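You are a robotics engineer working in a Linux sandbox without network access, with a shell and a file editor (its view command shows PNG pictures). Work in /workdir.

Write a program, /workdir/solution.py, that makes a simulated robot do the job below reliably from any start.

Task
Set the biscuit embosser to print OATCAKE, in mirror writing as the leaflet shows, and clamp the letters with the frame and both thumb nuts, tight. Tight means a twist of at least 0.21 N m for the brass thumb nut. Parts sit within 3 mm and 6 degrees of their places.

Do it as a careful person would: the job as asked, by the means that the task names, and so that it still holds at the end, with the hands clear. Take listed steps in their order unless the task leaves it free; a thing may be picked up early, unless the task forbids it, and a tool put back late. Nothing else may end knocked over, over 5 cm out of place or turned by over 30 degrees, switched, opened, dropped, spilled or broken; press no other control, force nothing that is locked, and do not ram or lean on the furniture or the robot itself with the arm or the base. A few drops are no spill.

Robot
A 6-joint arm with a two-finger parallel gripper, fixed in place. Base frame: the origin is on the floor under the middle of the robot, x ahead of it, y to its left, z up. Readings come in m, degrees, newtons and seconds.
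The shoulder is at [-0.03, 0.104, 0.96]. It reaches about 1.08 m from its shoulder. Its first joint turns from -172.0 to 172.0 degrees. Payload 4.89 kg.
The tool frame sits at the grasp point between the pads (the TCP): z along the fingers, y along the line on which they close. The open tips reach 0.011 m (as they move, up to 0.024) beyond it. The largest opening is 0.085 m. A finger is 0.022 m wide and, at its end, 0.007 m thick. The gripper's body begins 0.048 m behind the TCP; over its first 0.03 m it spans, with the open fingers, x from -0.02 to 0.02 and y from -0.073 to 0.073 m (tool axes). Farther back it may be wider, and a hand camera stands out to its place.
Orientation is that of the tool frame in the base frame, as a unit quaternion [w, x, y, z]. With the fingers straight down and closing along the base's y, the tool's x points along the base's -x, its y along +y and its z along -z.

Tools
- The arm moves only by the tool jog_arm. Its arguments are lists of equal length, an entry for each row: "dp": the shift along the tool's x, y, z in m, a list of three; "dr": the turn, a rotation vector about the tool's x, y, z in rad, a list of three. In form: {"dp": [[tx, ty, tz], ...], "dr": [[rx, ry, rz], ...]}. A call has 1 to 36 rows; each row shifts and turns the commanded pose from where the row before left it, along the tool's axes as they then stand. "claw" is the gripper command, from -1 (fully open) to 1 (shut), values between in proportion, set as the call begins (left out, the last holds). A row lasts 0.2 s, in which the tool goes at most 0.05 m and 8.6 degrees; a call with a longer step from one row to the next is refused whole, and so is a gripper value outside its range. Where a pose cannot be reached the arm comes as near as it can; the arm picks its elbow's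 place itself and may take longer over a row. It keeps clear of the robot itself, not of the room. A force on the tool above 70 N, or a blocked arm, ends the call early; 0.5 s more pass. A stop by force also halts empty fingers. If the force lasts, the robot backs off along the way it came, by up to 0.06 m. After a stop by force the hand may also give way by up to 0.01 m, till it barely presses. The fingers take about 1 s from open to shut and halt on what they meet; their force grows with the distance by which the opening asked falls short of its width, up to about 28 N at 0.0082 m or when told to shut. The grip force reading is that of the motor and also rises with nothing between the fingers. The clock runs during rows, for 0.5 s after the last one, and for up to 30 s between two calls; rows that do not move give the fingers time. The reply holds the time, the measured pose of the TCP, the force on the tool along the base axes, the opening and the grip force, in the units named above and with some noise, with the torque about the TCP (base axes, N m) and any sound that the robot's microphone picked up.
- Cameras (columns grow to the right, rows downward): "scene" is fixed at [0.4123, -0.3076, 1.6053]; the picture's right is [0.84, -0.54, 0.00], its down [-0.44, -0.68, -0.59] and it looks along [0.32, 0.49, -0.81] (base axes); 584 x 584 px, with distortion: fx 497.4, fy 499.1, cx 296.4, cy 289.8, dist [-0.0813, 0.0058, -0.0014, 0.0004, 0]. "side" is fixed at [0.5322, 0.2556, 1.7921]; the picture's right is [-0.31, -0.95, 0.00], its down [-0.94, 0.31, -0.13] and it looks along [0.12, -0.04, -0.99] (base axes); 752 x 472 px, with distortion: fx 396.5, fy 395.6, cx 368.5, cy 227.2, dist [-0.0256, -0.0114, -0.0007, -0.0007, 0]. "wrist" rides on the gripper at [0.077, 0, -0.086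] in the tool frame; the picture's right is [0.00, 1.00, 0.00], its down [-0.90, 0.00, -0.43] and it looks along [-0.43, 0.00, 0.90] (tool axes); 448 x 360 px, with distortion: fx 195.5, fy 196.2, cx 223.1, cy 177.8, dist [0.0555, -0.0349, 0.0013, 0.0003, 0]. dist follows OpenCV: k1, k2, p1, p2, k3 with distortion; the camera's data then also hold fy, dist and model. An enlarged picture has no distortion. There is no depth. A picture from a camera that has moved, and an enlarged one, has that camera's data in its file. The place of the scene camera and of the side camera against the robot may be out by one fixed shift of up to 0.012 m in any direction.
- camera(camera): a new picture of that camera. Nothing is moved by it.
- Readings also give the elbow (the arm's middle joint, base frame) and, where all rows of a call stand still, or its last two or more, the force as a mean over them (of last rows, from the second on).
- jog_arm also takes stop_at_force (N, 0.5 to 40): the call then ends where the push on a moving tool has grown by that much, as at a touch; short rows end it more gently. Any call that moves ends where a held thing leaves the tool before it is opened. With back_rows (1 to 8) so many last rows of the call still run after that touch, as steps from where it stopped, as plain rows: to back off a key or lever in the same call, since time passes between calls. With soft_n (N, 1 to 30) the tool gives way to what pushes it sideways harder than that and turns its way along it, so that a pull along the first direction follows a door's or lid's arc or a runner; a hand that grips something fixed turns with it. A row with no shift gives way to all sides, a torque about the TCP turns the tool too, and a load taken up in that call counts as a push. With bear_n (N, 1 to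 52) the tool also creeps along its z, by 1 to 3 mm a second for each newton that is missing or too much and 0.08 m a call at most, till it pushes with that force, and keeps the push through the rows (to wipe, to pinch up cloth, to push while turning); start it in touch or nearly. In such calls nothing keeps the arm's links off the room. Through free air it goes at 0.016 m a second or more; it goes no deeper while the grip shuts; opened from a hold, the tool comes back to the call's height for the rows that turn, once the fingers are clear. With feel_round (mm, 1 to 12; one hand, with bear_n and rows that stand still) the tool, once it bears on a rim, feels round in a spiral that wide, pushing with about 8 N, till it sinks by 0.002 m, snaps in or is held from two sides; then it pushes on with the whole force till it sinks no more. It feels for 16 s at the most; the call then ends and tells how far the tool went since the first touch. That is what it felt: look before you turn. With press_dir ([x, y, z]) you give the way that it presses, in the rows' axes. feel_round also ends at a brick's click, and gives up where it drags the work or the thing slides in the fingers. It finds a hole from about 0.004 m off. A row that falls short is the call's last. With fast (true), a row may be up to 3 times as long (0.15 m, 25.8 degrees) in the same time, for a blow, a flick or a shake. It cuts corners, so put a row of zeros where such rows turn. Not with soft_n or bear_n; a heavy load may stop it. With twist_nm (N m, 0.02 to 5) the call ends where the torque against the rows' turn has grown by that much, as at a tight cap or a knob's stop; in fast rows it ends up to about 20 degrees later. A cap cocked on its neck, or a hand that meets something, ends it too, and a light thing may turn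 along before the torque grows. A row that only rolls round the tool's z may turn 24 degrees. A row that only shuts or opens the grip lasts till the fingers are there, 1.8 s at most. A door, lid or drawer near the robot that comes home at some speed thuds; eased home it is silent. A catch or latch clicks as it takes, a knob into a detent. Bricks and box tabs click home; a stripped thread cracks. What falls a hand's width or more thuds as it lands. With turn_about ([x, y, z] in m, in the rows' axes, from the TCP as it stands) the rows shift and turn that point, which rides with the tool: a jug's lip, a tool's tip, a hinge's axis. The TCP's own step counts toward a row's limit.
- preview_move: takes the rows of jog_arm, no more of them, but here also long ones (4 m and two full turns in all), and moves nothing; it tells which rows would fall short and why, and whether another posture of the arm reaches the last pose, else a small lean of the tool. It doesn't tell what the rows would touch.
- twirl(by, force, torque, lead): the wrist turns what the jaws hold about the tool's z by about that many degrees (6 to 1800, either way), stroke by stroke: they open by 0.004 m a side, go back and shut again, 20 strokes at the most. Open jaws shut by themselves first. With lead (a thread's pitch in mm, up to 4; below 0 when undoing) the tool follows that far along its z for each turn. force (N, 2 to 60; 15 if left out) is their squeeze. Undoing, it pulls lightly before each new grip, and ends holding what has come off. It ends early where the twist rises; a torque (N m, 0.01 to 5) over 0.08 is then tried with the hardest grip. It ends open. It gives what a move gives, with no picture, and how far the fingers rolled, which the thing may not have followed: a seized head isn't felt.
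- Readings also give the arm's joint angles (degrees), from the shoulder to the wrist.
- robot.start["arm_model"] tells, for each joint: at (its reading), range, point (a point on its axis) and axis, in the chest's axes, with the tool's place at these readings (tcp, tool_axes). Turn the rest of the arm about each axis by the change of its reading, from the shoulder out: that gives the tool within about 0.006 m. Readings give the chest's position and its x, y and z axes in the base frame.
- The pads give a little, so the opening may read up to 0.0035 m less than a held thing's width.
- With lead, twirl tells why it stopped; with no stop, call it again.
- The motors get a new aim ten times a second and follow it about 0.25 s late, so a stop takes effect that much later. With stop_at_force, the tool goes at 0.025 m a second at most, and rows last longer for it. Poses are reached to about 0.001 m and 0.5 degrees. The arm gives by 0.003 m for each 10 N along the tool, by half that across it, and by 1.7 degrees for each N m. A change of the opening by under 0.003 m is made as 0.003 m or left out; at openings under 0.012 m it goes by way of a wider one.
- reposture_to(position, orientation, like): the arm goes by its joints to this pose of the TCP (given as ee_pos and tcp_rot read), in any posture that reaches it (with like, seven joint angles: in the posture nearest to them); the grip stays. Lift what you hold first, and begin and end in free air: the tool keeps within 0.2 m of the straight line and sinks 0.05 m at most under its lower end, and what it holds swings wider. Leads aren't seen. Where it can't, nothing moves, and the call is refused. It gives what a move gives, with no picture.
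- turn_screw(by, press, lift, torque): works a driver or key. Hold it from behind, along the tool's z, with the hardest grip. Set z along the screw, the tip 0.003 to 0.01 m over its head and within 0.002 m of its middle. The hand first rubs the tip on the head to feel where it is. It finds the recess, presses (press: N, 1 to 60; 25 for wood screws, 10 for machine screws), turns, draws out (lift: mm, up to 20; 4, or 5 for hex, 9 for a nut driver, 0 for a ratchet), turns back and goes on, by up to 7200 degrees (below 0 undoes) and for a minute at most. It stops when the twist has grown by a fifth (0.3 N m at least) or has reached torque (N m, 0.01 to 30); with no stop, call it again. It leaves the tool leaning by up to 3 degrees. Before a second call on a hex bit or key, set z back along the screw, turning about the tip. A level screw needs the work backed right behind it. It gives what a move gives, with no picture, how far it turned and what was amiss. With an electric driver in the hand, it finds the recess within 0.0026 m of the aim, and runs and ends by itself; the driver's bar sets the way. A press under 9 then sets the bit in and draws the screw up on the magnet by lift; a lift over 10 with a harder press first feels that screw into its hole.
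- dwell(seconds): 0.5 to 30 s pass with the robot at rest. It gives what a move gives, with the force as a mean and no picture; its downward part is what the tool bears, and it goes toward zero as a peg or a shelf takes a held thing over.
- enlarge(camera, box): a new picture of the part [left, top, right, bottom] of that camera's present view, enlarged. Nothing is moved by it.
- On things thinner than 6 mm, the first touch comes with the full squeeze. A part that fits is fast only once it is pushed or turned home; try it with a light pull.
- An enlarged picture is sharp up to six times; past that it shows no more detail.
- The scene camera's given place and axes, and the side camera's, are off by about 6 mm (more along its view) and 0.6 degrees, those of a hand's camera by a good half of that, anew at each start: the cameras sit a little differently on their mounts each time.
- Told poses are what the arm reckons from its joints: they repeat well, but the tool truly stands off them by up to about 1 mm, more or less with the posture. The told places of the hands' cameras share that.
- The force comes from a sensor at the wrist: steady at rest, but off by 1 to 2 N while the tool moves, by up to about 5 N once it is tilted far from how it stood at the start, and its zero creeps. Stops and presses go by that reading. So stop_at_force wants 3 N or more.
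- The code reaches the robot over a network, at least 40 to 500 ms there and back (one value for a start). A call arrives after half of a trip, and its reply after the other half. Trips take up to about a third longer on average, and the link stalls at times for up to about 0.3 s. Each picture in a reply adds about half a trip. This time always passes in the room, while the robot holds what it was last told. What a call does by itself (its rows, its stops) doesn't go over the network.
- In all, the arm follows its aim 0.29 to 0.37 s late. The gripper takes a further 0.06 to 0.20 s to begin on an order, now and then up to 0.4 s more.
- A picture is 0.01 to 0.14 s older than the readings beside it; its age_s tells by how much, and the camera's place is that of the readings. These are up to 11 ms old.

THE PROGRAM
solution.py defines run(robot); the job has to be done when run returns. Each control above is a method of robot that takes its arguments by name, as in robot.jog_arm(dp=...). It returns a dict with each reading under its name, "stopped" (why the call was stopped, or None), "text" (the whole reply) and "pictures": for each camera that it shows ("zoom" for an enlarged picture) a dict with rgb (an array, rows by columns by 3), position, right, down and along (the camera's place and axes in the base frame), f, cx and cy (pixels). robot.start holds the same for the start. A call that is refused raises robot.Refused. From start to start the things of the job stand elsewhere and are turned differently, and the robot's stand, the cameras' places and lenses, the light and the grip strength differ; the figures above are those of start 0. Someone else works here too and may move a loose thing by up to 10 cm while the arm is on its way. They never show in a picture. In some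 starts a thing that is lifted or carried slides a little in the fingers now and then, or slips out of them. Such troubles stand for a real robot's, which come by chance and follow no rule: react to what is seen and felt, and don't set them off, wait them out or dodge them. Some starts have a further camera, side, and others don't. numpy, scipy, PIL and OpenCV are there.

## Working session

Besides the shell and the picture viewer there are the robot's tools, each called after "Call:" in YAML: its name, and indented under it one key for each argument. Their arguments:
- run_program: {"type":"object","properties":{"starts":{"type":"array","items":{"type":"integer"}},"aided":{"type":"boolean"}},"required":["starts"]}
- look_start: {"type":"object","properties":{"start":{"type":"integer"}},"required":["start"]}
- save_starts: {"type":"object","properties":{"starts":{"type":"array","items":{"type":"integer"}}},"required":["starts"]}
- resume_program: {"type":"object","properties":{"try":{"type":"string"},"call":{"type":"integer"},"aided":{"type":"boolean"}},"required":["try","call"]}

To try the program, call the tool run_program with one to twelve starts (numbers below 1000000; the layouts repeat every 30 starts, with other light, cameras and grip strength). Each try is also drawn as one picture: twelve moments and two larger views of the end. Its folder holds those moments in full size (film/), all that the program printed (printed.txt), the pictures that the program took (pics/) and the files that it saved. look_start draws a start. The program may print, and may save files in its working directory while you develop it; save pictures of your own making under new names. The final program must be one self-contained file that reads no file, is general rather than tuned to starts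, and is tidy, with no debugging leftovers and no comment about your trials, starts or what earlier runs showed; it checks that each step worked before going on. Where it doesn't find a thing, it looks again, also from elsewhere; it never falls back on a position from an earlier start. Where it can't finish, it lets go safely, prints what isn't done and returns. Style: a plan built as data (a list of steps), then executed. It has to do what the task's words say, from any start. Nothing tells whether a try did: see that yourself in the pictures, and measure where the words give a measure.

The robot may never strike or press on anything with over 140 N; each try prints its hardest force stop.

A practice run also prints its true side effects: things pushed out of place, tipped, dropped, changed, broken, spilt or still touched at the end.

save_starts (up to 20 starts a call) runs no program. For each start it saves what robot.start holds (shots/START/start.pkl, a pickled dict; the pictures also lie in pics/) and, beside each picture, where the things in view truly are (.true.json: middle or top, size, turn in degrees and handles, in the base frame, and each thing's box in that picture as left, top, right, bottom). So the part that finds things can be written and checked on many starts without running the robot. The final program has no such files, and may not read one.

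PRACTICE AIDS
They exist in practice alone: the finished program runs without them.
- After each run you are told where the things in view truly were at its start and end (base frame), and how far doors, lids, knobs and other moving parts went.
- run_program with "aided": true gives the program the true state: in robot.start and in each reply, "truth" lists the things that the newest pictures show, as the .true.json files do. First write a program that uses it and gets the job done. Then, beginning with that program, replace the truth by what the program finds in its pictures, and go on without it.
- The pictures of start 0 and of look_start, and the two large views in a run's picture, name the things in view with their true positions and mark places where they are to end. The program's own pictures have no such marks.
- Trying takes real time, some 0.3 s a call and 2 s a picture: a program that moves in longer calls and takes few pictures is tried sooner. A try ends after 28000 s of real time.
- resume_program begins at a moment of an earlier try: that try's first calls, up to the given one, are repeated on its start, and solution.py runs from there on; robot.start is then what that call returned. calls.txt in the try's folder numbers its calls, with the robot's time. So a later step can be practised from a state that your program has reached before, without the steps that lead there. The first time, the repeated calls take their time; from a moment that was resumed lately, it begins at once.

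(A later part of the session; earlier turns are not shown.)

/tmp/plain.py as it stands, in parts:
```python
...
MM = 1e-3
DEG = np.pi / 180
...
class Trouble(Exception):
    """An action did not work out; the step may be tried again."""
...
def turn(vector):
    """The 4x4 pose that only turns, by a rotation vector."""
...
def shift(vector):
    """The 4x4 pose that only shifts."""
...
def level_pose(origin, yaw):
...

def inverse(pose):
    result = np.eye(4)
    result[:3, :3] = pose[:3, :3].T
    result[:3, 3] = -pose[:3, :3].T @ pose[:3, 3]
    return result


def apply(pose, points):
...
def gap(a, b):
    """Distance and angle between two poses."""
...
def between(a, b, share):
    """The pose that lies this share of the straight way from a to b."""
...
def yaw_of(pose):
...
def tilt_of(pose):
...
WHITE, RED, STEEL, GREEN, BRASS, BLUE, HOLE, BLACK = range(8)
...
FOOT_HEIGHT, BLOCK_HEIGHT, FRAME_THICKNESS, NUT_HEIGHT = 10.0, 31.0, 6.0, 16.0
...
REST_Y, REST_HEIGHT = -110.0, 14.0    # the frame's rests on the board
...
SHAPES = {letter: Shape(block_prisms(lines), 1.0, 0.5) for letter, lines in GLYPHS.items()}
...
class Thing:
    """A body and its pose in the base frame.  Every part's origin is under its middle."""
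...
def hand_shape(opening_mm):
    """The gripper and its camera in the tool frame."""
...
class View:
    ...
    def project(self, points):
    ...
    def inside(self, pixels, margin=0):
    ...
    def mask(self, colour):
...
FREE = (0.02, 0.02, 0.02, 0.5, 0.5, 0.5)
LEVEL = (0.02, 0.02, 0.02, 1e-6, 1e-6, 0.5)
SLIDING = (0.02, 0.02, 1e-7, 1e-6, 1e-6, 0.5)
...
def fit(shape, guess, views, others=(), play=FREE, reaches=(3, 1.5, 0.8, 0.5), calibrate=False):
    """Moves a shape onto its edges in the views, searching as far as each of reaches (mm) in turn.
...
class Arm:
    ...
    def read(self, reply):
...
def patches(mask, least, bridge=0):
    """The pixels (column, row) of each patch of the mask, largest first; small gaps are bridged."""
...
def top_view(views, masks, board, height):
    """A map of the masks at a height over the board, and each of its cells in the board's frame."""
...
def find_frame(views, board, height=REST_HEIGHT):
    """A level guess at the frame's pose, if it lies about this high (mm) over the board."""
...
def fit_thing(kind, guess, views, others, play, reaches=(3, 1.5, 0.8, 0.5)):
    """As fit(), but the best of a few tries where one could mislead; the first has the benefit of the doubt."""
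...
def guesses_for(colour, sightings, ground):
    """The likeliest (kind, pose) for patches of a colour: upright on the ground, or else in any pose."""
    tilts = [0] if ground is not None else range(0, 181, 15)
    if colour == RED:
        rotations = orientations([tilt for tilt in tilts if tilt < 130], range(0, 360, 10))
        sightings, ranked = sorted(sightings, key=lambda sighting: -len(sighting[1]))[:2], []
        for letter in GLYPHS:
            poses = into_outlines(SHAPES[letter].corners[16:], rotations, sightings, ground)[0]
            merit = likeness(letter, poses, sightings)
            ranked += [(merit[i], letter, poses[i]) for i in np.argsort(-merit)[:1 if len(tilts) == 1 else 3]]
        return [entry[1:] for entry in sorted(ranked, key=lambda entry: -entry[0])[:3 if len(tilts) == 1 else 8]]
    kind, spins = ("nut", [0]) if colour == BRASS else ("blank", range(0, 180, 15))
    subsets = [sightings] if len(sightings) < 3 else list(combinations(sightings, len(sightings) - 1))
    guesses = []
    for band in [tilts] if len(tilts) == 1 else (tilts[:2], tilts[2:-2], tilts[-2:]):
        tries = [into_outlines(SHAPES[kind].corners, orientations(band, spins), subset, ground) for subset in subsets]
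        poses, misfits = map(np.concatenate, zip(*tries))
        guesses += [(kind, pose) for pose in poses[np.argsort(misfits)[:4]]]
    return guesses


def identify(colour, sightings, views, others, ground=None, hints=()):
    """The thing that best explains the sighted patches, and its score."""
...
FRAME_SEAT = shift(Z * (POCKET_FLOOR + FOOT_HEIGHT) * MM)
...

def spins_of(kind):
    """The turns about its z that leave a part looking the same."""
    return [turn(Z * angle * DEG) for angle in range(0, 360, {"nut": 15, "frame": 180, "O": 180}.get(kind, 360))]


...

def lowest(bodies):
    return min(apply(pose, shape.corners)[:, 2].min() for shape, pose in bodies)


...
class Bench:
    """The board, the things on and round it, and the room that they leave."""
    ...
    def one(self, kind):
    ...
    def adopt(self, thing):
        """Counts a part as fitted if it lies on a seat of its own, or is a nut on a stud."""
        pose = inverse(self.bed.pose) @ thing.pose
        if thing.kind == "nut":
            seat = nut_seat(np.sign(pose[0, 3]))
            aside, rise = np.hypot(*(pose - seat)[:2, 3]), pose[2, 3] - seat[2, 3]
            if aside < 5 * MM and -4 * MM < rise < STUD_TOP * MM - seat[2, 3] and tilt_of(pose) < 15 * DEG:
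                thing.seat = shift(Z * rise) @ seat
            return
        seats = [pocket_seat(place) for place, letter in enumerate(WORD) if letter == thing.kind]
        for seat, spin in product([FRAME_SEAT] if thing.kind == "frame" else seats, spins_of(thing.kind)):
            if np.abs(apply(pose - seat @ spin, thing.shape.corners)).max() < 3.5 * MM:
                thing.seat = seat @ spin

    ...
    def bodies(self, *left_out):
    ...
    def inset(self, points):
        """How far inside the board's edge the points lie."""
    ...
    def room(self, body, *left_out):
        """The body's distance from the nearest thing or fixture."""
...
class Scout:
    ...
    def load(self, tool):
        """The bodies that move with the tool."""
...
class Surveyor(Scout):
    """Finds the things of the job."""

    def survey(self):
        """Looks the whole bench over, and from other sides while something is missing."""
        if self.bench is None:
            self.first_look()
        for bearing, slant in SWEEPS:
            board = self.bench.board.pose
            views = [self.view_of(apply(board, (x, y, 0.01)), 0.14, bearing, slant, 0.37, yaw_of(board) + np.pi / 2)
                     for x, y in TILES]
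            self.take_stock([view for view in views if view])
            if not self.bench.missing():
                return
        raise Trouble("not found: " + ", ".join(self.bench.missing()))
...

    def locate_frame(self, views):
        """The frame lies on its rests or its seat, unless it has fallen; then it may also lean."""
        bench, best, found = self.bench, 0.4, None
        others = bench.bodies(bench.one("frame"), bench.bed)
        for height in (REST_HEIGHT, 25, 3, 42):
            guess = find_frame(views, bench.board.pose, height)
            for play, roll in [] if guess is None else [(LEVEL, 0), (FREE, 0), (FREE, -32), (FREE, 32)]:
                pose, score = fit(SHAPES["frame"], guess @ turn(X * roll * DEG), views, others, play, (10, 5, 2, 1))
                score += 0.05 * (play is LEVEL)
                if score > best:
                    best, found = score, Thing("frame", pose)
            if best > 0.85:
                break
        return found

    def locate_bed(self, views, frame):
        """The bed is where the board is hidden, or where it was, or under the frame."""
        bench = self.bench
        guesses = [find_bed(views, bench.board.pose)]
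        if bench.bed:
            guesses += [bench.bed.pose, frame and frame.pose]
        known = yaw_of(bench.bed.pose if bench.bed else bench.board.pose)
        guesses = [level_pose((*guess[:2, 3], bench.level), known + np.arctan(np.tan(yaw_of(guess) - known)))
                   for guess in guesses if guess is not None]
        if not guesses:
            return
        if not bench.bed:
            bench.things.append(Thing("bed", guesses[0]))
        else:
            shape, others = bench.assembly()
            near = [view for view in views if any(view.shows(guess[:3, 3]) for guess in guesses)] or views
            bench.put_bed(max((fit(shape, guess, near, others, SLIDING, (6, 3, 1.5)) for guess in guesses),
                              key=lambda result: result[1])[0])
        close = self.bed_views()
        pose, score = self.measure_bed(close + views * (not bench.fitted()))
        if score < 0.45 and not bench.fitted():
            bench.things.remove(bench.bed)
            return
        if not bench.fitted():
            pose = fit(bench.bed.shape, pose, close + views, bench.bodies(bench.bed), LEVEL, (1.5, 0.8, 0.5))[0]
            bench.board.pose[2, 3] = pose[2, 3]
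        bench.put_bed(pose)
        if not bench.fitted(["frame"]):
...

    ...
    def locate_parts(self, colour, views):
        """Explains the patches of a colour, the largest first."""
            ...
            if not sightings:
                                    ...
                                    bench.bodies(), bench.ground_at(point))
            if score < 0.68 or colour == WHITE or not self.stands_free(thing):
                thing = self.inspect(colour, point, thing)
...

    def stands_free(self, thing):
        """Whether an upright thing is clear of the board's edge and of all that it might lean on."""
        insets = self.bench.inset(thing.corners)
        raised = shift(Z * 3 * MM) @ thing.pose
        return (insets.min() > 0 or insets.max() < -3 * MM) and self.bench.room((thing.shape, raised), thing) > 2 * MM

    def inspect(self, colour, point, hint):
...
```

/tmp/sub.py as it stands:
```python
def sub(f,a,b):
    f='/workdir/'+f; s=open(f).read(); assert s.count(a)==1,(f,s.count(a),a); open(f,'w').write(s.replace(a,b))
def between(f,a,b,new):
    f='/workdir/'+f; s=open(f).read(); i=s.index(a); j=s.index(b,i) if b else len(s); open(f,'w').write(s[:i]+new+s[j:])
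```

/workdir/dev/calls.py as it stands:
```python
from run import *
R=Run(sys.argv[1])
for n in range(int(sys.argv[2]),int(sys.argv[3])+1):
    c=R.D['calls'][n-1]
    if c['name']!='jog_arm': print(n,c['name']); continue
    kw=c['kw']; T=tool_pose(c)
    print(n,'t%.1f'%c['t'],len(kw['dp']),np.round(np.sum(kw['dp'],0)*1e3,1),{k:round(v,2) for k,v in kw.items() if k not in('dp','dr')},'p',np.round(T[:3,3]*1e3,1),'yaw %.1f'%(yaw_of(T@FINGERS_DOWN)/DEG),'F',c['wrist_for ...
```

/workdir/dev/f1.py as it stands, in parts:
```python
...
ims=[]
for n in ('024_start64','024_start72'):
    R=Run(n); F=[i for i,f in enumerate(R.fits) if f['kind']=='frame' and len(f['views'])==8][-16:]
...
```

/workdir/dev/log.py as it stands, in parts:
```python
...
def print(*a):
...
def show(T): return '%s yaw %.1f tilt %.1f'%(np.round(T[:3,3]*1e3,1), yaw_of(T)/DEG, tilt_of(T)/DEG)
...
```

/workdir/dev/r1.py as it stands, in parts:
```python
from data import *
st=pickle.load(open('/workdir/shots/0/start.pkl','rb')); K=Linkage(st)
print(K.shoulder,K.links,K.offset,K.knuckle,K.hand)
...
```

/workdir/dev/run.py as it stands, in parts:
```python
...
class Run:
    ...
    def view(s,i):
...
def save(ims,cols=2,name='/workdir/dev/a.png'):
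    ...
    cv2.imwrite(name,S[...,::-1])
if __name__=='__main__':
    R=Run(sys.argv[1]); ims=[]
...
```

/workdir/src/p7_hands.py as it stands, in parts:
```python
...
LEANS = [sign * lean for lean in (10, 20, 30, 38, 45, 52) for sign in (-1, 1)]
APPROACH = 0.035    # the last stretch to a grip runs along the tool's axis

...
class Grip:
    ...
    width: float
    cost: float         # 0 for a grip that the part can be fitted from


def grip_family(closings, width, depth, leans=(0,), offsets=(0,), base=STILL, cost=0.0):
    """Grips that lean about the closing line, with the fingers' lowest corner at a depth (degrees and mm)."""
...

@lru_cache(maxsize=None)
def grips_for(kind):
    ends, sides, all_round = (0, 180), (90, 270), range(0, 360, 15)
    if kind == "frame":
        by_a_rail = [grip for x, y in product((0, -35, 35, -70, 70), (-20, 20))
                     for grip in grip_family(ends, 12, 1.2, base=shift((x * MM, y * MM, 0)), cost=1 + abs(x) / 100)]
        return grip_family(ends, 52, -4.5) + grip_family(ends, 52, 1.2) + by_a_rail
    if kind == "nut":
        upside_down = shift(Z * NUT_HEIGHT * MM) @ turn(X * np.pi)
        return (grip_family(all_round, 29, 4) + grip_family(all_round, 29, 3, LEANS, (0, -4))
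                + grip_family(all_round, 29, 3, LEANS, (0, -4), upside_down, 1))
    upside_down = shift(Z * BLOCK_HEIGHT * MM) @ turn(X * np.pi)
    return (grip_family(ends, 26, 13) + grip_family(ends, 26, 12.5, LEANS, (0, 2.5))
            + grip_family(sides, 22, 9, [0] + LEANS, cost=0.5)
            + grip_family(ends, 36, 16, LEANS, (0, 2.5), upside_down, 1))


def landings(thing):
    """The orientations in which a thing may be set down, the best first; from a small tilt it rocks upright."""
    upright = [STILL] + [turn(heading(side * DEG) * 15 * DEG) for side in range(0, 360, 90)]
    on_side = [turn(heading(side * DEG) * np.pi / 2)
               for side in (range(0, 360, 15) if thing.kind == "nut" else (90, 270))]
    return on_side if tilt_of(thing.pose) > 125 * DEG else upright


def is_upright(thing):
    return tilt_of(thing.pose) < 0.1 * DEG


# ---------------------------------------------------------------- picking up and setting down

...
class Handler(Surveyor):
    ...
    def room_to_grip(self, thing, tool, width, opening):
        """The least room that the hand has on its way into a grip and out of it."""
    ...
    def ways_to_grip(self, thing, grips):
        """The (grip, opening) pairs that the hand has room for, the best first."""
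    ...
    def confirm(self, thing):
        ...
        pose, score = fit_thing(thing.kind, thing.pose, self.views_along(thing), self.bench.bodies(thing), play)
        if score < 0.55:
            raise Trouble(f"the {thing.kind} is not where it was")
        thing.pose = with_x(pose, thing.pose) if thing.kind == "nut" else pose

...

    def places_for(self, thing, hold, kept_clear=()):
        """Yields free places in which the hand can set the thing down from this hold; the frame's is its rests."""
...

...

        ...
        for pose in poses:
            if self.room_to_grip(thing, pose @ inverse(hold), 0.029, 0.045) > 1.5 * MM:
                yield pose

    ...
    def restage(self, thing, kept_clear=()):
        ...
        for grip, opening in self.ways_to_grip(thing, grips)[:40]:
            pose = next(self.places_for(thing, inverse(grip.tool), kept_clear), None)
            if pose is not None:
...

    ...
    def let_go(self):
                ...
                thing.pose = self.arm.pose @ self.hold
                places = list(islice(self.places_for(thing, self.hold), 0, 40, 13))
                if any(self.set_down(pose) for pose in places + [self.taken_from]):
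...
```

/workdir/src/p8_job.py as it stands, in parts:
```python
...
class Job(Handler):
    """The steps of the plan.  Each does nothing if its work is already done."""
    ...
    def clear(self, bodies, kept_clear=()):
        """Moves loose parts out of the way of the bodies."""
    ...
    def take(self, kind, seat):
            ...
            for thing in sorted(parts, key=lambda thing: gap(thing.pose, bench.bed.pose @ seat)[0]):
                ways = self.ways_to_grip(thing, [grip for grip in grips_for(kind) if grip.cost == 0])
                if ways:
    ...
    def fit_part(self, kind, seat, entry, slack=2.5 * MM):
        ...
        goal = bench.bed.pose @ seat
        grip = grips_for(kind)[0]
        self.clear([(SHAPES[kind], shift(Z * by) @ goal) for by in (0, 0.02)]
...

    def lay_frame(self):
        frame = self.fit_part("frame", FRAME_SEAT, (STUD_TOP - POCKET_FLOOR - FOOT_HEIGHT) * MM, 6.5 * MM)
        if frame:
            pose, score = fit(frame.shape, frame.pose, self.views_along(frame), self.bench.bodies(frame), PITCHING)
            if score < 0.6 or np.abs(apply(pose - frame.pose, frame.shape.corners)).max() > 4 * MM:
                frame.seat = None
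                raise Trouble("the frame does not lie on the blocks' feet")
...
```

View /workdir/dev/a.png

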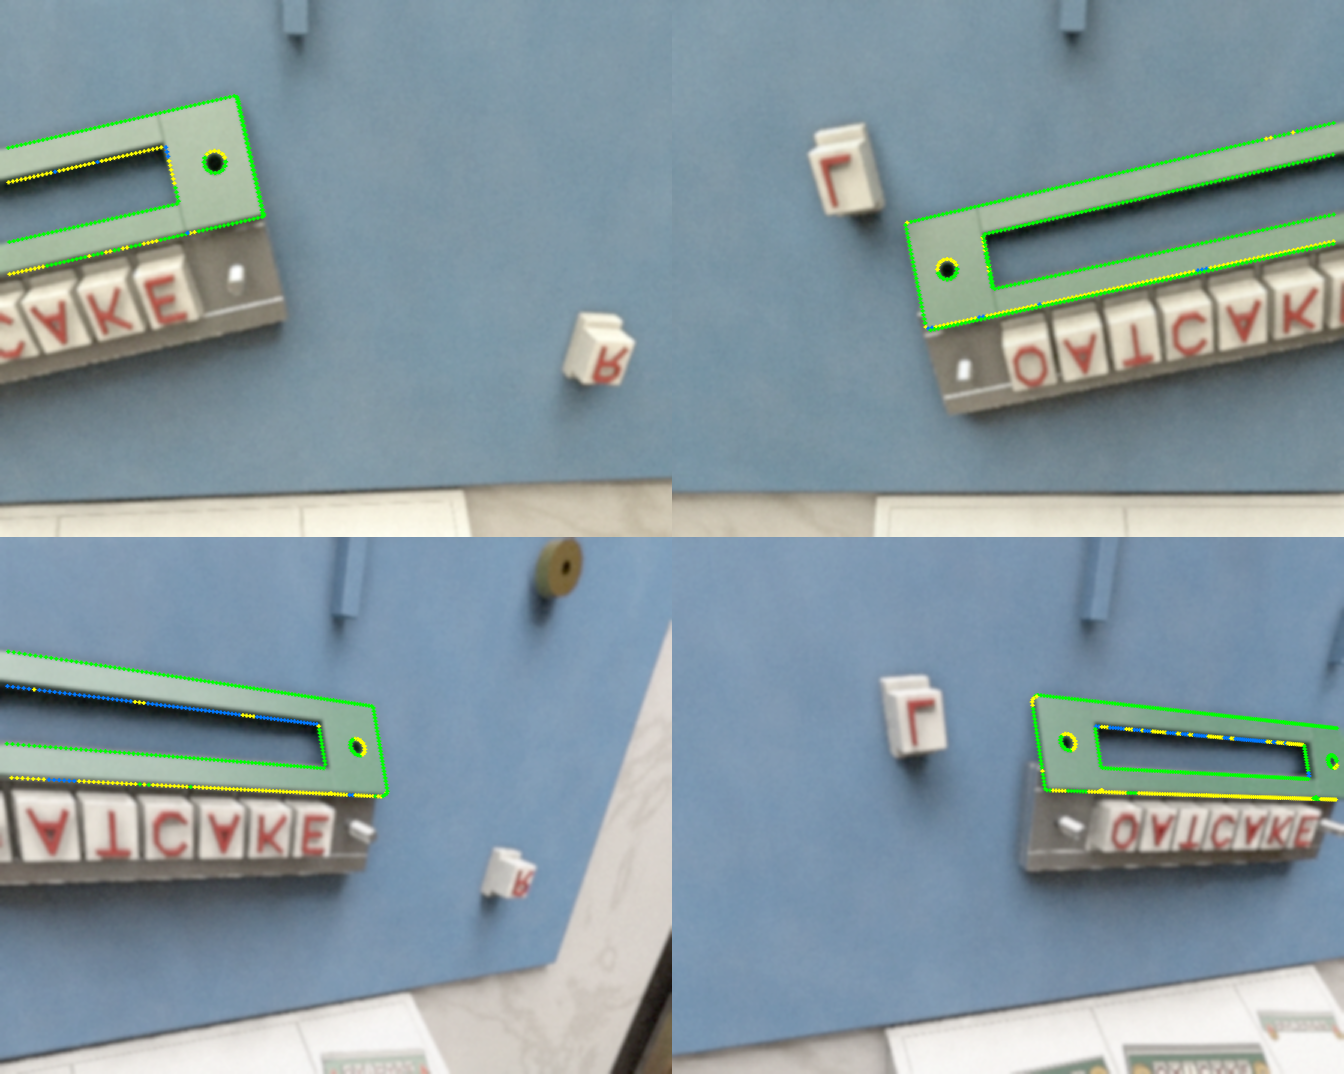

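```bash
cd /workdir/dev; python3 calls.py 024_start72 254 263 | cut -c1-220; python3 calls.py 024_start72 296 305 | cut -c1-200; grep -n "frame v\|level" ../runs/024_start72/log.txt | head -12 | cut -c1-330; grep "pick frame" ../runs/024_start{63,69,71,77}/log.txt; python3 run.py 024_start72 53 v81
```

```text
254 enlarge
255 t416.0 22 [95.4 84.3 47.2] {'claw': -0.6} p [725.  200.  827.6] yaw 90.0 F [-0.2, -0.5, -0.2] T [0.09, -0.03, 0.01] w 0.0685  []
256 enlarge
257 enlarge
258 enlarge
259 t417.8 3 [ 0.4 -3.5  5.1] {} p [728.3 199.7 822.1] yaw 89.9 F [-0.5, -0.1, -0.1] T [0.02, -0.06, 0.01] w 0.0685  []
260 t420.0 7 [ 0.1 -0.1 34.7] {'stop_at_force': 6} p [726.2 199.5 787.7] yaw 89.9 F [-0.4, -0.4, 0.0] T [0.08, -0.07, -0.01] w 0.0685  []
261 t421.3 1 [0. 0. 0.] {'claw': 1.0} p [726.4 199.6 787.3] yaw 90.0 F [-1.6, -0.2, 2.1] T [0.1, -0.08, 0.01] w 0.0125 stopped in row 1: the held thi []
262 t423.1 1 [0. 0. 0.] {'claw': -0.6} p [726.3 199.7 787.2] yaw 89.9 F [-0.6, -0.3, -0.1] T [0.05, -0.08, -0.02] w 0.0685  []
263 t424.1 1 [  0.    0.2 -35.2] {} p [728.7 199.9 821.8] yaw 89.9 F [-0.8, -0.3, -0.6] T [0.03, -0.12, -0.01] w 0.0685  []
296 enlarge
297 t490.5 8 [ 131.4 -125.5   44.1] {'claw': -0.6} p [703.1 200.  827.2] yaw -89.9 F [-0.1, -0.4, -0.1] T [0.08, 0.0, 0.0] w 0.0685  []
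298 enlarge
299 enlarge
300 enlarge
301 t492.3 3 [1.  1.5 4.9] {} p [704.7 200.9 821.9] yaw -89.9 F [-0.2, -0.6, -0.1] T [0.08, 0.01, 0.01] w 0.0685  []
302 t494.5 7 [ 0.1 -0.1 34.6] {'stop_at_force': 6} p [704.7 200.5 787.6] yaw -89.9 F [0.1, -0.5, 0.1] T [0.09, 0.02, 0.0] w 0.0685  []
303 t496.8 1 [0. 0. 0.] {'claw': 1.0} p [704.6 200.6 787.7] yaw -89.9 F [-0.2, -0.5, 0.8] T [0.24, 0.06, 0.05] w 0.052  []
304 t498.4 4 [  0.   0. -12.] {'stop_at_force': 8} p [704.4 200.6 798.9] yaw -89.9 F [-0.3, 0.0, -2.0] T [0.01, -0.04, -0.02] w 0.052  []
305 t499.8 3 [  0.    0.  -50.9] {} p [704.2 200.6 850.4] yaw -89.9 F [-0.3, -0.2, -2.5] T [0.04, -0.05, -0.02] w 0.052  []
3:       fit1 frame v [1, 2, 3] [-0.32 -5.18 12.66 -0.    0.   -0.4 ] 0.92
5:       fit3 frame v [6, 7, 8] [ 0.04 -0.78  2.1   0.   -0.    0.01] 0.80
6:       fit4 frame v [6, 7, 8] [-0.01  0.15 -1.07  3.53 -0.16 -0.04] 0.94
7:       fit5 frame v [6, 7, 8] [ 0.06 -1.73  1.39 31.06 -0.09 -0.04] 0.98
8:       fit6 frame v [6, 7, 8] [-0.05  0.75 -1.01 -4.47  0.45 -0.12] 0.95
28:   level 749.9 [('frame', [724, 200, 770], 1), ('bed', [866, 200, 774], 0), ('A', [798, -133, 765], 0), ('R', [905, 470, 765], 0), ('E', [903, -109, 765], 0), ('T', [821, 538, 765], 0), ('O', [981, 157, 765], 0), ('A', [740, -140, 765], 0), ('L', [814, 0, 765], 0), ('K', [673, 383, 765], 0), ('C', [954, 77, 765], 0), ('nut', 
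138:       fit53 frame v [78, 79, 80] [ 0.21  0.91 -0.9  -2.7   0.17 -0.03] 0.87
144:       fit55 frame v [81, 82, 83] [-0.11 -1.21  1.82  0.   -0.    0.05] 0.91
145:       fit56 frame v [81, 82, 83] [-0.25  0.3  -4.21  6.24  0.22  0.14] 0.83
146:       fit57 frame v [81, 82, 83] [-0.26  2.17 -3.11 37.63  0.22  0.21] 0.85
147:       fit58 frame v [81, 82, 83] [ -0.28  -0.88  -3.72 -12.32   0.66  -0.1 ] 0.76
165:   level 749.9 [('bed', [865, 200, 774], 0), ('A', [864, 148, 777], 0), ('E', [865, 278, 777], 0), ('A', [865, 226, 777], 0), ('K', [865, 252, 777], 0), ('C', [865, 200, 777], 0), ('T', [865, 174, 777], 0), ('O', [864, 122, 777], 0), ('frame', [704, 200, 769], 0), ('R', [904, 470, 765], 0), ('L', [814, -1, 765], 0), ('nut', 
../runs/024_start63/log.txt:#271 t444 v80 pick frame grip(c0.0 w52) 0.068
../runs/024_start63/log.txt:#308 t508 v95 pick frame grip(c1.0 w12) 0.021
../runs/024_start63/log.txt:#322 t531 v98 pick frame grip(c0.0 w52) 0.068
../runs/024_start69/log.txt:#246 t392 v73 pick frame grip(c0.0 w52) 0.068
../runs/024_start69/log.txt:#291 t476 v92 pick frame grip(c1.0 w12) 0.028
../runs/024_start69/log.txt:#305 t498 v95 pick frame grip(c0.0 w52) 0.068
../runs/024_start71/log.txt:#300 t515 v95 pick frame grip(c0.0 w52) 0.068
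../runs/024_start71/log.txt:#337 t583 v110 pick frame grip(c1.0 w12) 0.021
../runs/024_start71/log.txt:#351 t610 v113 pick frame grip(c0.0 w52) 0.068
../runs/024_start77/log.txt:#242 t404 v82 pick frame grip(c0.0 w52) 0.068
../runs/024_start77/log.txt:#279 t473 v97 pick frame grip(c1.0 w12) 0.028
../runs/024_start77/log.txt:#293 t499 v100 pick frame grip(c0.0 w52) 0.068
```

View /workdir/dev/a.png

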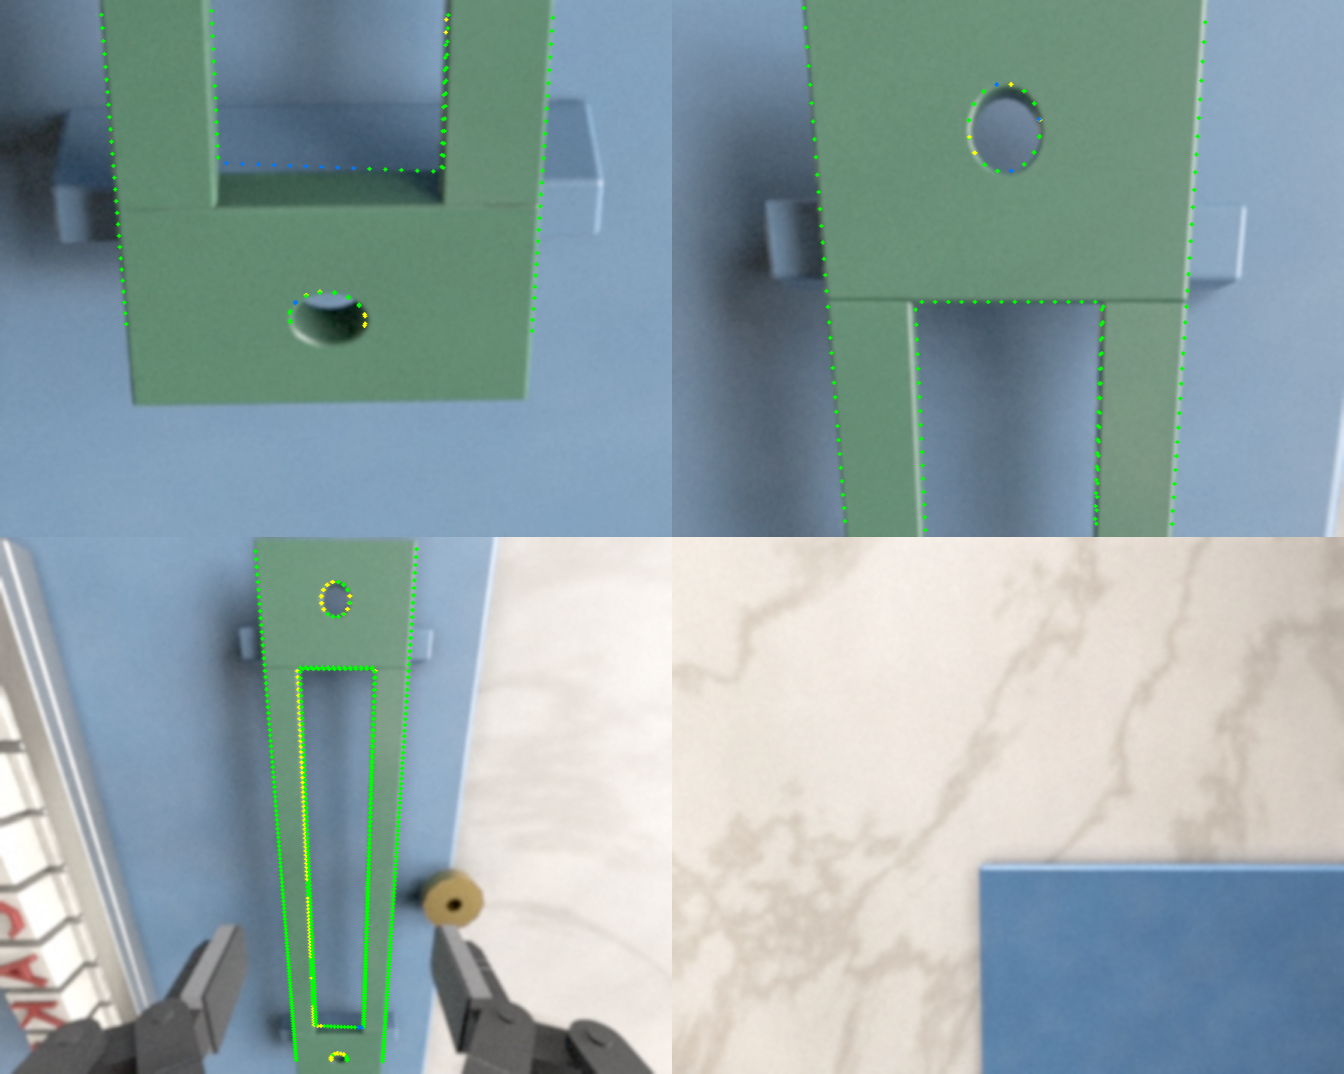

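```bash
cd /workdir; cat > /tmp/e4.py <<'E'
exec(open('/tmp/sub.py').read())
between('src/p6_eyes.py','    def locate_frame(','    def locate_bed(','''    def locate_frame(self, views):
        """The frame lies level on its rests, its seat or the board, unless it has fallen against something."""
        bench, shape, best, found = self.bench, SHAPES["frame"], 0.4, None
        others = bench.bodies(bench.one("frame"), bench.bed)
        for height in (REST_HEIGHT, 25, 3, 42):
            guess = find_frame(views, bench.board.pose, height)
            for play, roll in [] if guess is None else [(LEVEL, 0), (FREE, 0), (FREE, -32), (FREE, 32)]:
                pose, score = fit(shape, guess @ turn(X * roll * DEG), views, others, play, (10, 5, 2, 1))
                if score > best:
                    best, found = score, pose
            if best > 0.85:
                break
        if found is None:
            return None
        level = min((level_pose((*found[:2, 3], bench.level + height), yaw_of(found))
                     for height in (0, REST_HEIGHT * MM, FRAME_SEAT[2, 3])), key=lambda pose: gap(pose, found)[0])
        if farthest_move(shape, level, found) < 6 * MM:
            found = fit(shape, level, views, others, SLIDING, (3, 1.5, 0.8))[0]
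        return Thing("frame", found)

''')
sub('src/p5_bench.py','''def lowest(bodies):''','''def farthest_move(shape, a, b):
    """How far, along any axis, a corner of the shape moves between two poses."""
    return np.abs(apply(a - b, shape.corners)).max()


def lowest(bodies):''')
sub('src/p5_bench.py','np.abs(apply(pose - seat @ spin, thing.shape.corners)).max() < 3.5 * MM','farthest_move(thing.shape, pose, seat @ spin) < 3.5 * MM')
sub('src/p8_job.py','np.abs(apply(pose - frame.pose, frame.shape.corners)).max() > 4 * MM','farthest_move(frame.shape, pose, frame.pose) > 4 * MM')
sub('src/p7_hands.py','    cost: float         # 0 for a grip that the part can be fitted from\n','    cost: float         # counts against the grip like so many mm less room\n')
between('src/p7_hands.py','@lru_cache(maxsize=None)\ndef grips_for','def landings(','''@lru_cache(maxsize=None)
def fitting_grips(kind):
    """The grips from which a part can be fitted; the frame's are as deep as what it lies on allows."""
    if kind == "frame":
        return [grip for depth, cost in FRAME_DEPTHS for grip in grip_family(ENDS, 52, depth, cost=cost)]
    return grip_family(ALL_ROUND, 29, 4) if kind == "nut" else grip_family(ENDS, 26, 13)


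@lru_cache(maxsize=None)
def grips_for(kind):
    """All the grips by which a part can be moved."""
    grips = list(fitting_grips(kind))
    if kind == "frame":
        for (depth, cost), side in product(FRAME_DEPTHS, (-1, 1)):
            grips += grip_family(SIDES, 36, depth, (0, -15, 15), base=shift(X * side * 0.11), cost=cost + 1)
            for x in (0, -0.05, 0.05):
                grips += grip_family(ENDS, 12, depth, base=shift((x, side * 0.02, 0)), cost=cost + 1 + 10 * abs(x))
    elif kind == "nut":
        grips += grip_family(ALL_ROUND, 29, 3, LEANS, (0, -4))
        grips += grip_family(ALL_ROUND, 29, 3, LEANS, (0, -4), upside_down(NUT_HEIGHT), 1)
    else:
        grips += grip_family(ENDS, 26, 12.5, LEANS, (0, 2.5)) + grip_family(SIDES, 22, 9, [0] + LEANS, cost=0.5)
        grips += grip_family(ENDS, 36, 16, LEANS, (0, 2.5), upside_down(BLOCK_HEIGHT), 1)
    return grips


''')
sub('src/p7_hands.py','''APPROACH = 0.035''','''ENDS, SIDES, ALL_ROUND = (0, 180), (90, 270), range(0, 360, 15)    # the ways in which the fingers may close
FRAME_DEPTHS = (-5, 0), (-0.5, 4), (1.2, 6)    # each with its cost
APPROACH = 0.035''')
sub('src/p0_head.py','''def inverse(pose):''','''def upside_down(height_mm):
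    """The pose that turns a thing of this height over, on the spot."""
    return shift(Z * height_mm * MM) @ turn(X * np.pi)


def inverse(pose):''')
sub('src/p8_job.py','self.ways_to_grip(thing, [grip for grip in grips_for(kind) if grip.cost == 0])','self.ways_to_grip(thing, fitting_grips(kind))')
sub('src/p8_job.py','grip = grips_for(kind)[0]','grip = fitting_grips(kind)[0]')
sub('src/p8_job.py','''    def lay_frame(self):
''','''    def lay_frame(self):
        frame = self.bench.one("frame")
        if frame.seat is None:
            hand = hand_shape(64), frame.pose @ fitting_grips("frame")[0].tool
            self.clear([hand], [hand, frame.body])
''')
sub('src/p4_find.py','''        guesses += [(kind, pose) for pose in poses[np.argsort(misfits)[:4]]]
    return guesses
''','''        guesses += [(kind, pose) for pose in poses[np.argsort(misfits)[:4]]]
    if kind == "nut" and ground is not None:
        guesses.append((kind, guesses[0][1] @ upside_down(NUT_HEIGHT)))
    return guesses
''')
sub('src/p4_find.py','upright on the ground, or else in any pose','level on the ground, or else in any pose')
sub('src/p6_eyes.py','if score < 0.68 or colour == WHITE or not self.stands_free(thing):','if score < 0.68 or thing.kind in self.doubtful or not self.stands_free(thing):')
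sub('src/p6_eyes.py','''        """Whether an upright thing is clear of the board's edge and of all that it might lean on."""
        insets = self.bench.inset(thing.corners)
        raised = shift(Z * 3 * MM) @ thing.pose
        return (insets.min() > 0 or insets.max() < -3 * MM) and self.bench.room((thing.shape, raised), thing) > 2 * MM
''','''        """Whether a thing is upright, and clear of the board's edge and of all that it might lean on."""
        insets = self.bench.inset(thing.corners)
        raised = shift(Z * 3 * MM) @ thing.pose
        return (is_upright(thing) and (insets.min() > 0 or insets.max() < -3 * MM)
                and self.bench.room((thing.shape, raised), thing) > 2 * MM)
''')
sub('src/p6_eyes.py','''    """Finds the things of the job."""
''','''    """Finds the things of the job."""

    def __init__(self, robot):
        super().__init__(robot)
        self.doubtful = {"blank"}    # the kinds of things for which a look from afar is not trusted
''')
sub('src/p7_hands.py','''def is_upright(thing):
    return tilt_of(thing.pose) < 0.1 * DEG


''','')
sub('src/p5_bench.py','''def spins_of(kind):''','''def is_upright(thing):
    return tilt_of(thing.pose) < 0.1 * DEG


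def spins_of(kind):''')
sub('src/p7_hands.py','''        if score < 0.55:
            raise Trouble(f"the {thing.kind} is not where it was")''','''        if score < 0.55:
            self.doubtful.add(thing.kind)
            raise Trouble(f"the {thing.kind} is not where it was")''')
E
python3 /tmp/e4.py; cat src/p[0-9]*.py > /tmp/plain.py; python3 dev/names.py /tmp/plain.py; cd dev; cat > f2.py <<'E'
from run import *
class FakeRobot: pass
def job_from(R):
    st=pickle.load(open('/workdir/shots/0/start.pkl','rb'))
    r=FakeRobot(); r.start=st; J=Job(r); J.arm.lens=R.lens; J.bench=Bench(R.D['board'],J.linkage)
    J.bench.things=[Thing(k,p,s) for k,p,s in R.D['things']]
    return J
if __name__=='__main__':
  for n,ids in (('024_start64',range(128,136)),('024_start72',range(146,154))):
    R=Run(n); J=job_from(R); fr=J.bench.one('frame')
    t=time.time(); f=J.locate_frame([R.view(i) for i in ids]); print(show(f.pose),time.time()-t); fr.pose=f.pose
    t=time.time()
    for g,o in J.ways_to_grip(fr,grips_for('frame'))[:6]:
        print('  ',g.width,g.cost,np.round(g.tool[:3,3]*1e3),o,'room %.1f'%(1e3*J.room_to_grip(fr,fr.pose@g.tool,g.width,o)),next(J.places_for(fr,inverse(g.tool)),None) is not None)
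    print(time.time()-t)
  R=Run('024_start72'); J=job_from(R); J.bench.things=[]
  for ids in (range(6,14),range(81,89)): print(show(J.locate_frame([R.view(i) for i in ids]).pose))
  R=Run('024_start77'); V=[R.view(166)]
  S=[(V[0],patches(V[0].mask(BRASS),25,2)[0])]
  for k,g in guesses_for(BRASS,S,.7489): p,s=fit_thing(k,g,V,[],SLIDING); print(show(p),s)
  V=[R.view(125)]
  S=[(V[0],patches(V[0].mask(BRASS),25,2)[0])]
  for k,g in guesses_for(BRASS,S,.7489): p,s=fit_thing(k,g,V,[],SLIDING); print(show(p),s)
E
python3 f2.py
```

```text
undefined set()
unused ['run']
unknown attrs set()
long lines []
[883.74 102.81 763.93] yaw -77.61 tilt 27.79 0.669757604598999
   0.036000000000000004 1.0 [-110.    0.   18.] 0.052000000000000005 room 3.0 False
   0.036000000000000004 1.0 [110.   0.  18.] 0.052000000000000005 room 3.0 False
   0.036000000000000004 1.0 [-110.    0.   18.] 0.045000000000000005 room 3.0 False
   0.036000000000000004 1.0 [110.   0.  18.] 0.045000000000000005 room 3.0 False
   0.036000000000000004 1.0 [110.   0.  18.] 0.052000000000000005 room 3.0 False
   0.036000000000000004 1.0 [110.   0.  18.] 0.045000000000000005 room 3.0 False
1.2063064575195312Traceback (most recent call last):
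  File "/workdir/dev/f2.py", line 11, in <module>
    t=time.time(); f=J.locate_frame([R.view(i) for i in ids]); print(show(f.pose),time.time()-t); fr.pose=f.pose
                                                                          ^^^^^^
AttributeError: 'NoneType' object has no attribute 'pose'
```

```bash
cd /workdir; cat > /tmp/e5.py <<'E'
exec(open('/tmp/sub.py').read())
sub('src/p7_hands.py','def places_for(self, thing, hold, kept_clear=()):','def places_for(self, thing, hold, width, kept_clear=()):')
sub('src/p7_hands.py','pose @ inverse(hold), 0.029, 0.045)','pose @ inverse(hold), width, width + 0.014)')
sub('src/p7_hands.py','self.places_for(thing, inverse(grip.tool), kept_clear)','self.places_for(thing, inverse(grip.tool), grip.width, kept_clear)')
sub('src/p7_hands.py','self.places_for(thing, self.hold)','self.places_for(thing, self.hold, self.grip.width)')
E
python3 /tmp/e5.py; awk '/v146 survey/{f=1} f' runs/024_start72/log.txt | cut -c1-150 | head -24;  awk '/v100 survey/{f=1} f' runs/024_start72/log.txt | cut -c1-150 | head -8; cd dev; cat > f3.py <<'E'
from f2 import *
R=Run('024_start72'); V=[R.view(i) for i in range(146,154)]
g,c=top_view(V,[v.mask(GREEN) for v in V],R.D['board'],0.02)
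ims=[np.uint8(np.dstack([g]*3)*255)]
for v in V[5:7]: ims+= [np.uint8(v.rgb),np.uint8(np.dstack([v.mask(GREEN)]*3))*255]; 
v=V[5]; p=v.project(apply(R.D['things'][[k for k,_,_ in R.D['things']].index('frame')][1],[[-.11,.018,.006],[-.05,.02,.006]])).astype(int); print(p)
for v in V[5:7]:
  for q in v.project(apply(R.D['things'][[k for k,_,_ in R.D['things']].index('frame')][1],[[-.11,.018,.006],[.11,.018,.006],[0,.02,.006]])).astype(int):
    if v.inside(q): c=v.rgb[q[1],q[0]]*v.lens.gains+4; print(c,c[0]/c[1],c[1]/c[2])
save(ims,3)
E
python3 f3.py
```

```text
#403 t693 v146 survey
       fit162 board v [146, 147, 148] [-0.31  0.11  1.27  0.   -0.   -0.21] 0.67
       fit163 frame v [146, 147, 148] [  2.8    0.91 -14.2    0.     0.     0.32] 0.64
       fit164 frame v [146, 147, 148] [ -0.23  -1.89 -10.7  -16.17  12.55   3.22] 0.51
       fit165 frame v [146, 147, 148] [ 0.53  2.77 -8.25 14.63  9.81  6.02] 0.49
       fit166 frame v [146, 147, 148] [ 2.53 -1.93 -3.57 -0.94  1.15 -0.25] 0.66
       fit167 assembly v [151, 152] [-0.14 -1.9   0.    0.   -0.    0.95] 0.28
       fit168 assembly v [151, 152] [ 0.69 -0.33  0.    0.   -0.    0.07] 0.67
       fit169 assembly v [151, 152] [-2.28  2.72  0.    0.    0.   -0.14] 0.21
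       fit170 assembly v [154, 155] [-0.71  0.26  0.   -0.    0.   -0.05] 0.52
       fit171 A v [154, 155] [ 0.15  0.23  0.   -0.   -0.   -0.87] 0.89
       fit172 E v [154, 155] [-0.37 -0.02 -0.   -0.   -0.    0.6 ] 0.72
       fit173 A v [154, 155] [ 0.    0.12 -0.   -0.    0.    0.54] 0.77
       fit174 K v [154, 155] [-0.3   0.12 -0.   -0.    0.    0.21] 0.70
       fit175 C v [154, 155] [ 0.55  0.26 -0.   -0.    0.    0.95] 0.76
       fit176 T v [154, 155] [ 1.11  0.13 -0.   -0.    0.    0.17] 0.64
       fit177 O v [154, 155] [-1.07 -0.35  0.    0.    0.   -0.79] 0.84
       identify R [904.7 469.9 749.9] yaw -93.9 tilt 0.0 0.85 v [150, 151]
       identify L [814.3  -0.6 749.9] yaw -81.3 tilt 0.0 0.89 v [152]
       identify nut [709.8 444.8 749.9] yaw 6.3 tilt 0.0 0.72 v [148, 149]
       identify nut [650.3 213.6 739.9] yaw 2.9 tilt 0.0 0.25 v [147, 148]
#423 t726 v156 inspect 4 nut
       identify nut [658.4 215.1 754.1] yaw -89.4 tilt 90.0 0.93 v [156, 157, 158, 159]
   level 749.9 [('bed', [865, 200, 774], 0), ('A', [864, 148, 777], 0), ('E', [865, 278, 777], 0), ('A', [865, 226, 777], 0), ('K', [865, 252, 777], 0
#309 t506 v100 survey
       fit79 board v [100, 101, 102] [-0.02  0.26  1.05  0.   -0.   -0.01] 0.68
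       fit80 frame v [100, 101, 102] [  3.     1.29 -15.29   0.     0.     0.79] 0.69
       fit81 frame v [100, 101, 102] [  0.25  -1.44 -10.37 -15.41  12.81   3.68] 0.52
       fit82 frame v [100, 101, 102] [ 0.59  3.89 -8.99 16.22 10.73  6.82] 0.52
       fit83 frame v [100, 101, 102] [ 2.8  -2.79 -5.88 -1.87  1.77 -0.02] 0.68
       fit84 frame v [100, 101, 102] [  0.67   2.12 -26.27   0.     0.    -0.24] 0.69
       fit85 frame v [100, 101, 102] [ -1.97  -0.68 -19.92 -15.86  12.51   2.67] 0.54
[[208 155]
 [129 156]]
[136.27643 164.63759 157.4775 ] 0.82773584 1.0454674
[134.52441 162.80173 154.5817 ] 0.82630825 1.0531759
[146.78845 178.40652 170.02597] 0.8227751 1.0492898
[125.76439 161.8838  147.82483] 0.7768806 1.0951056
```

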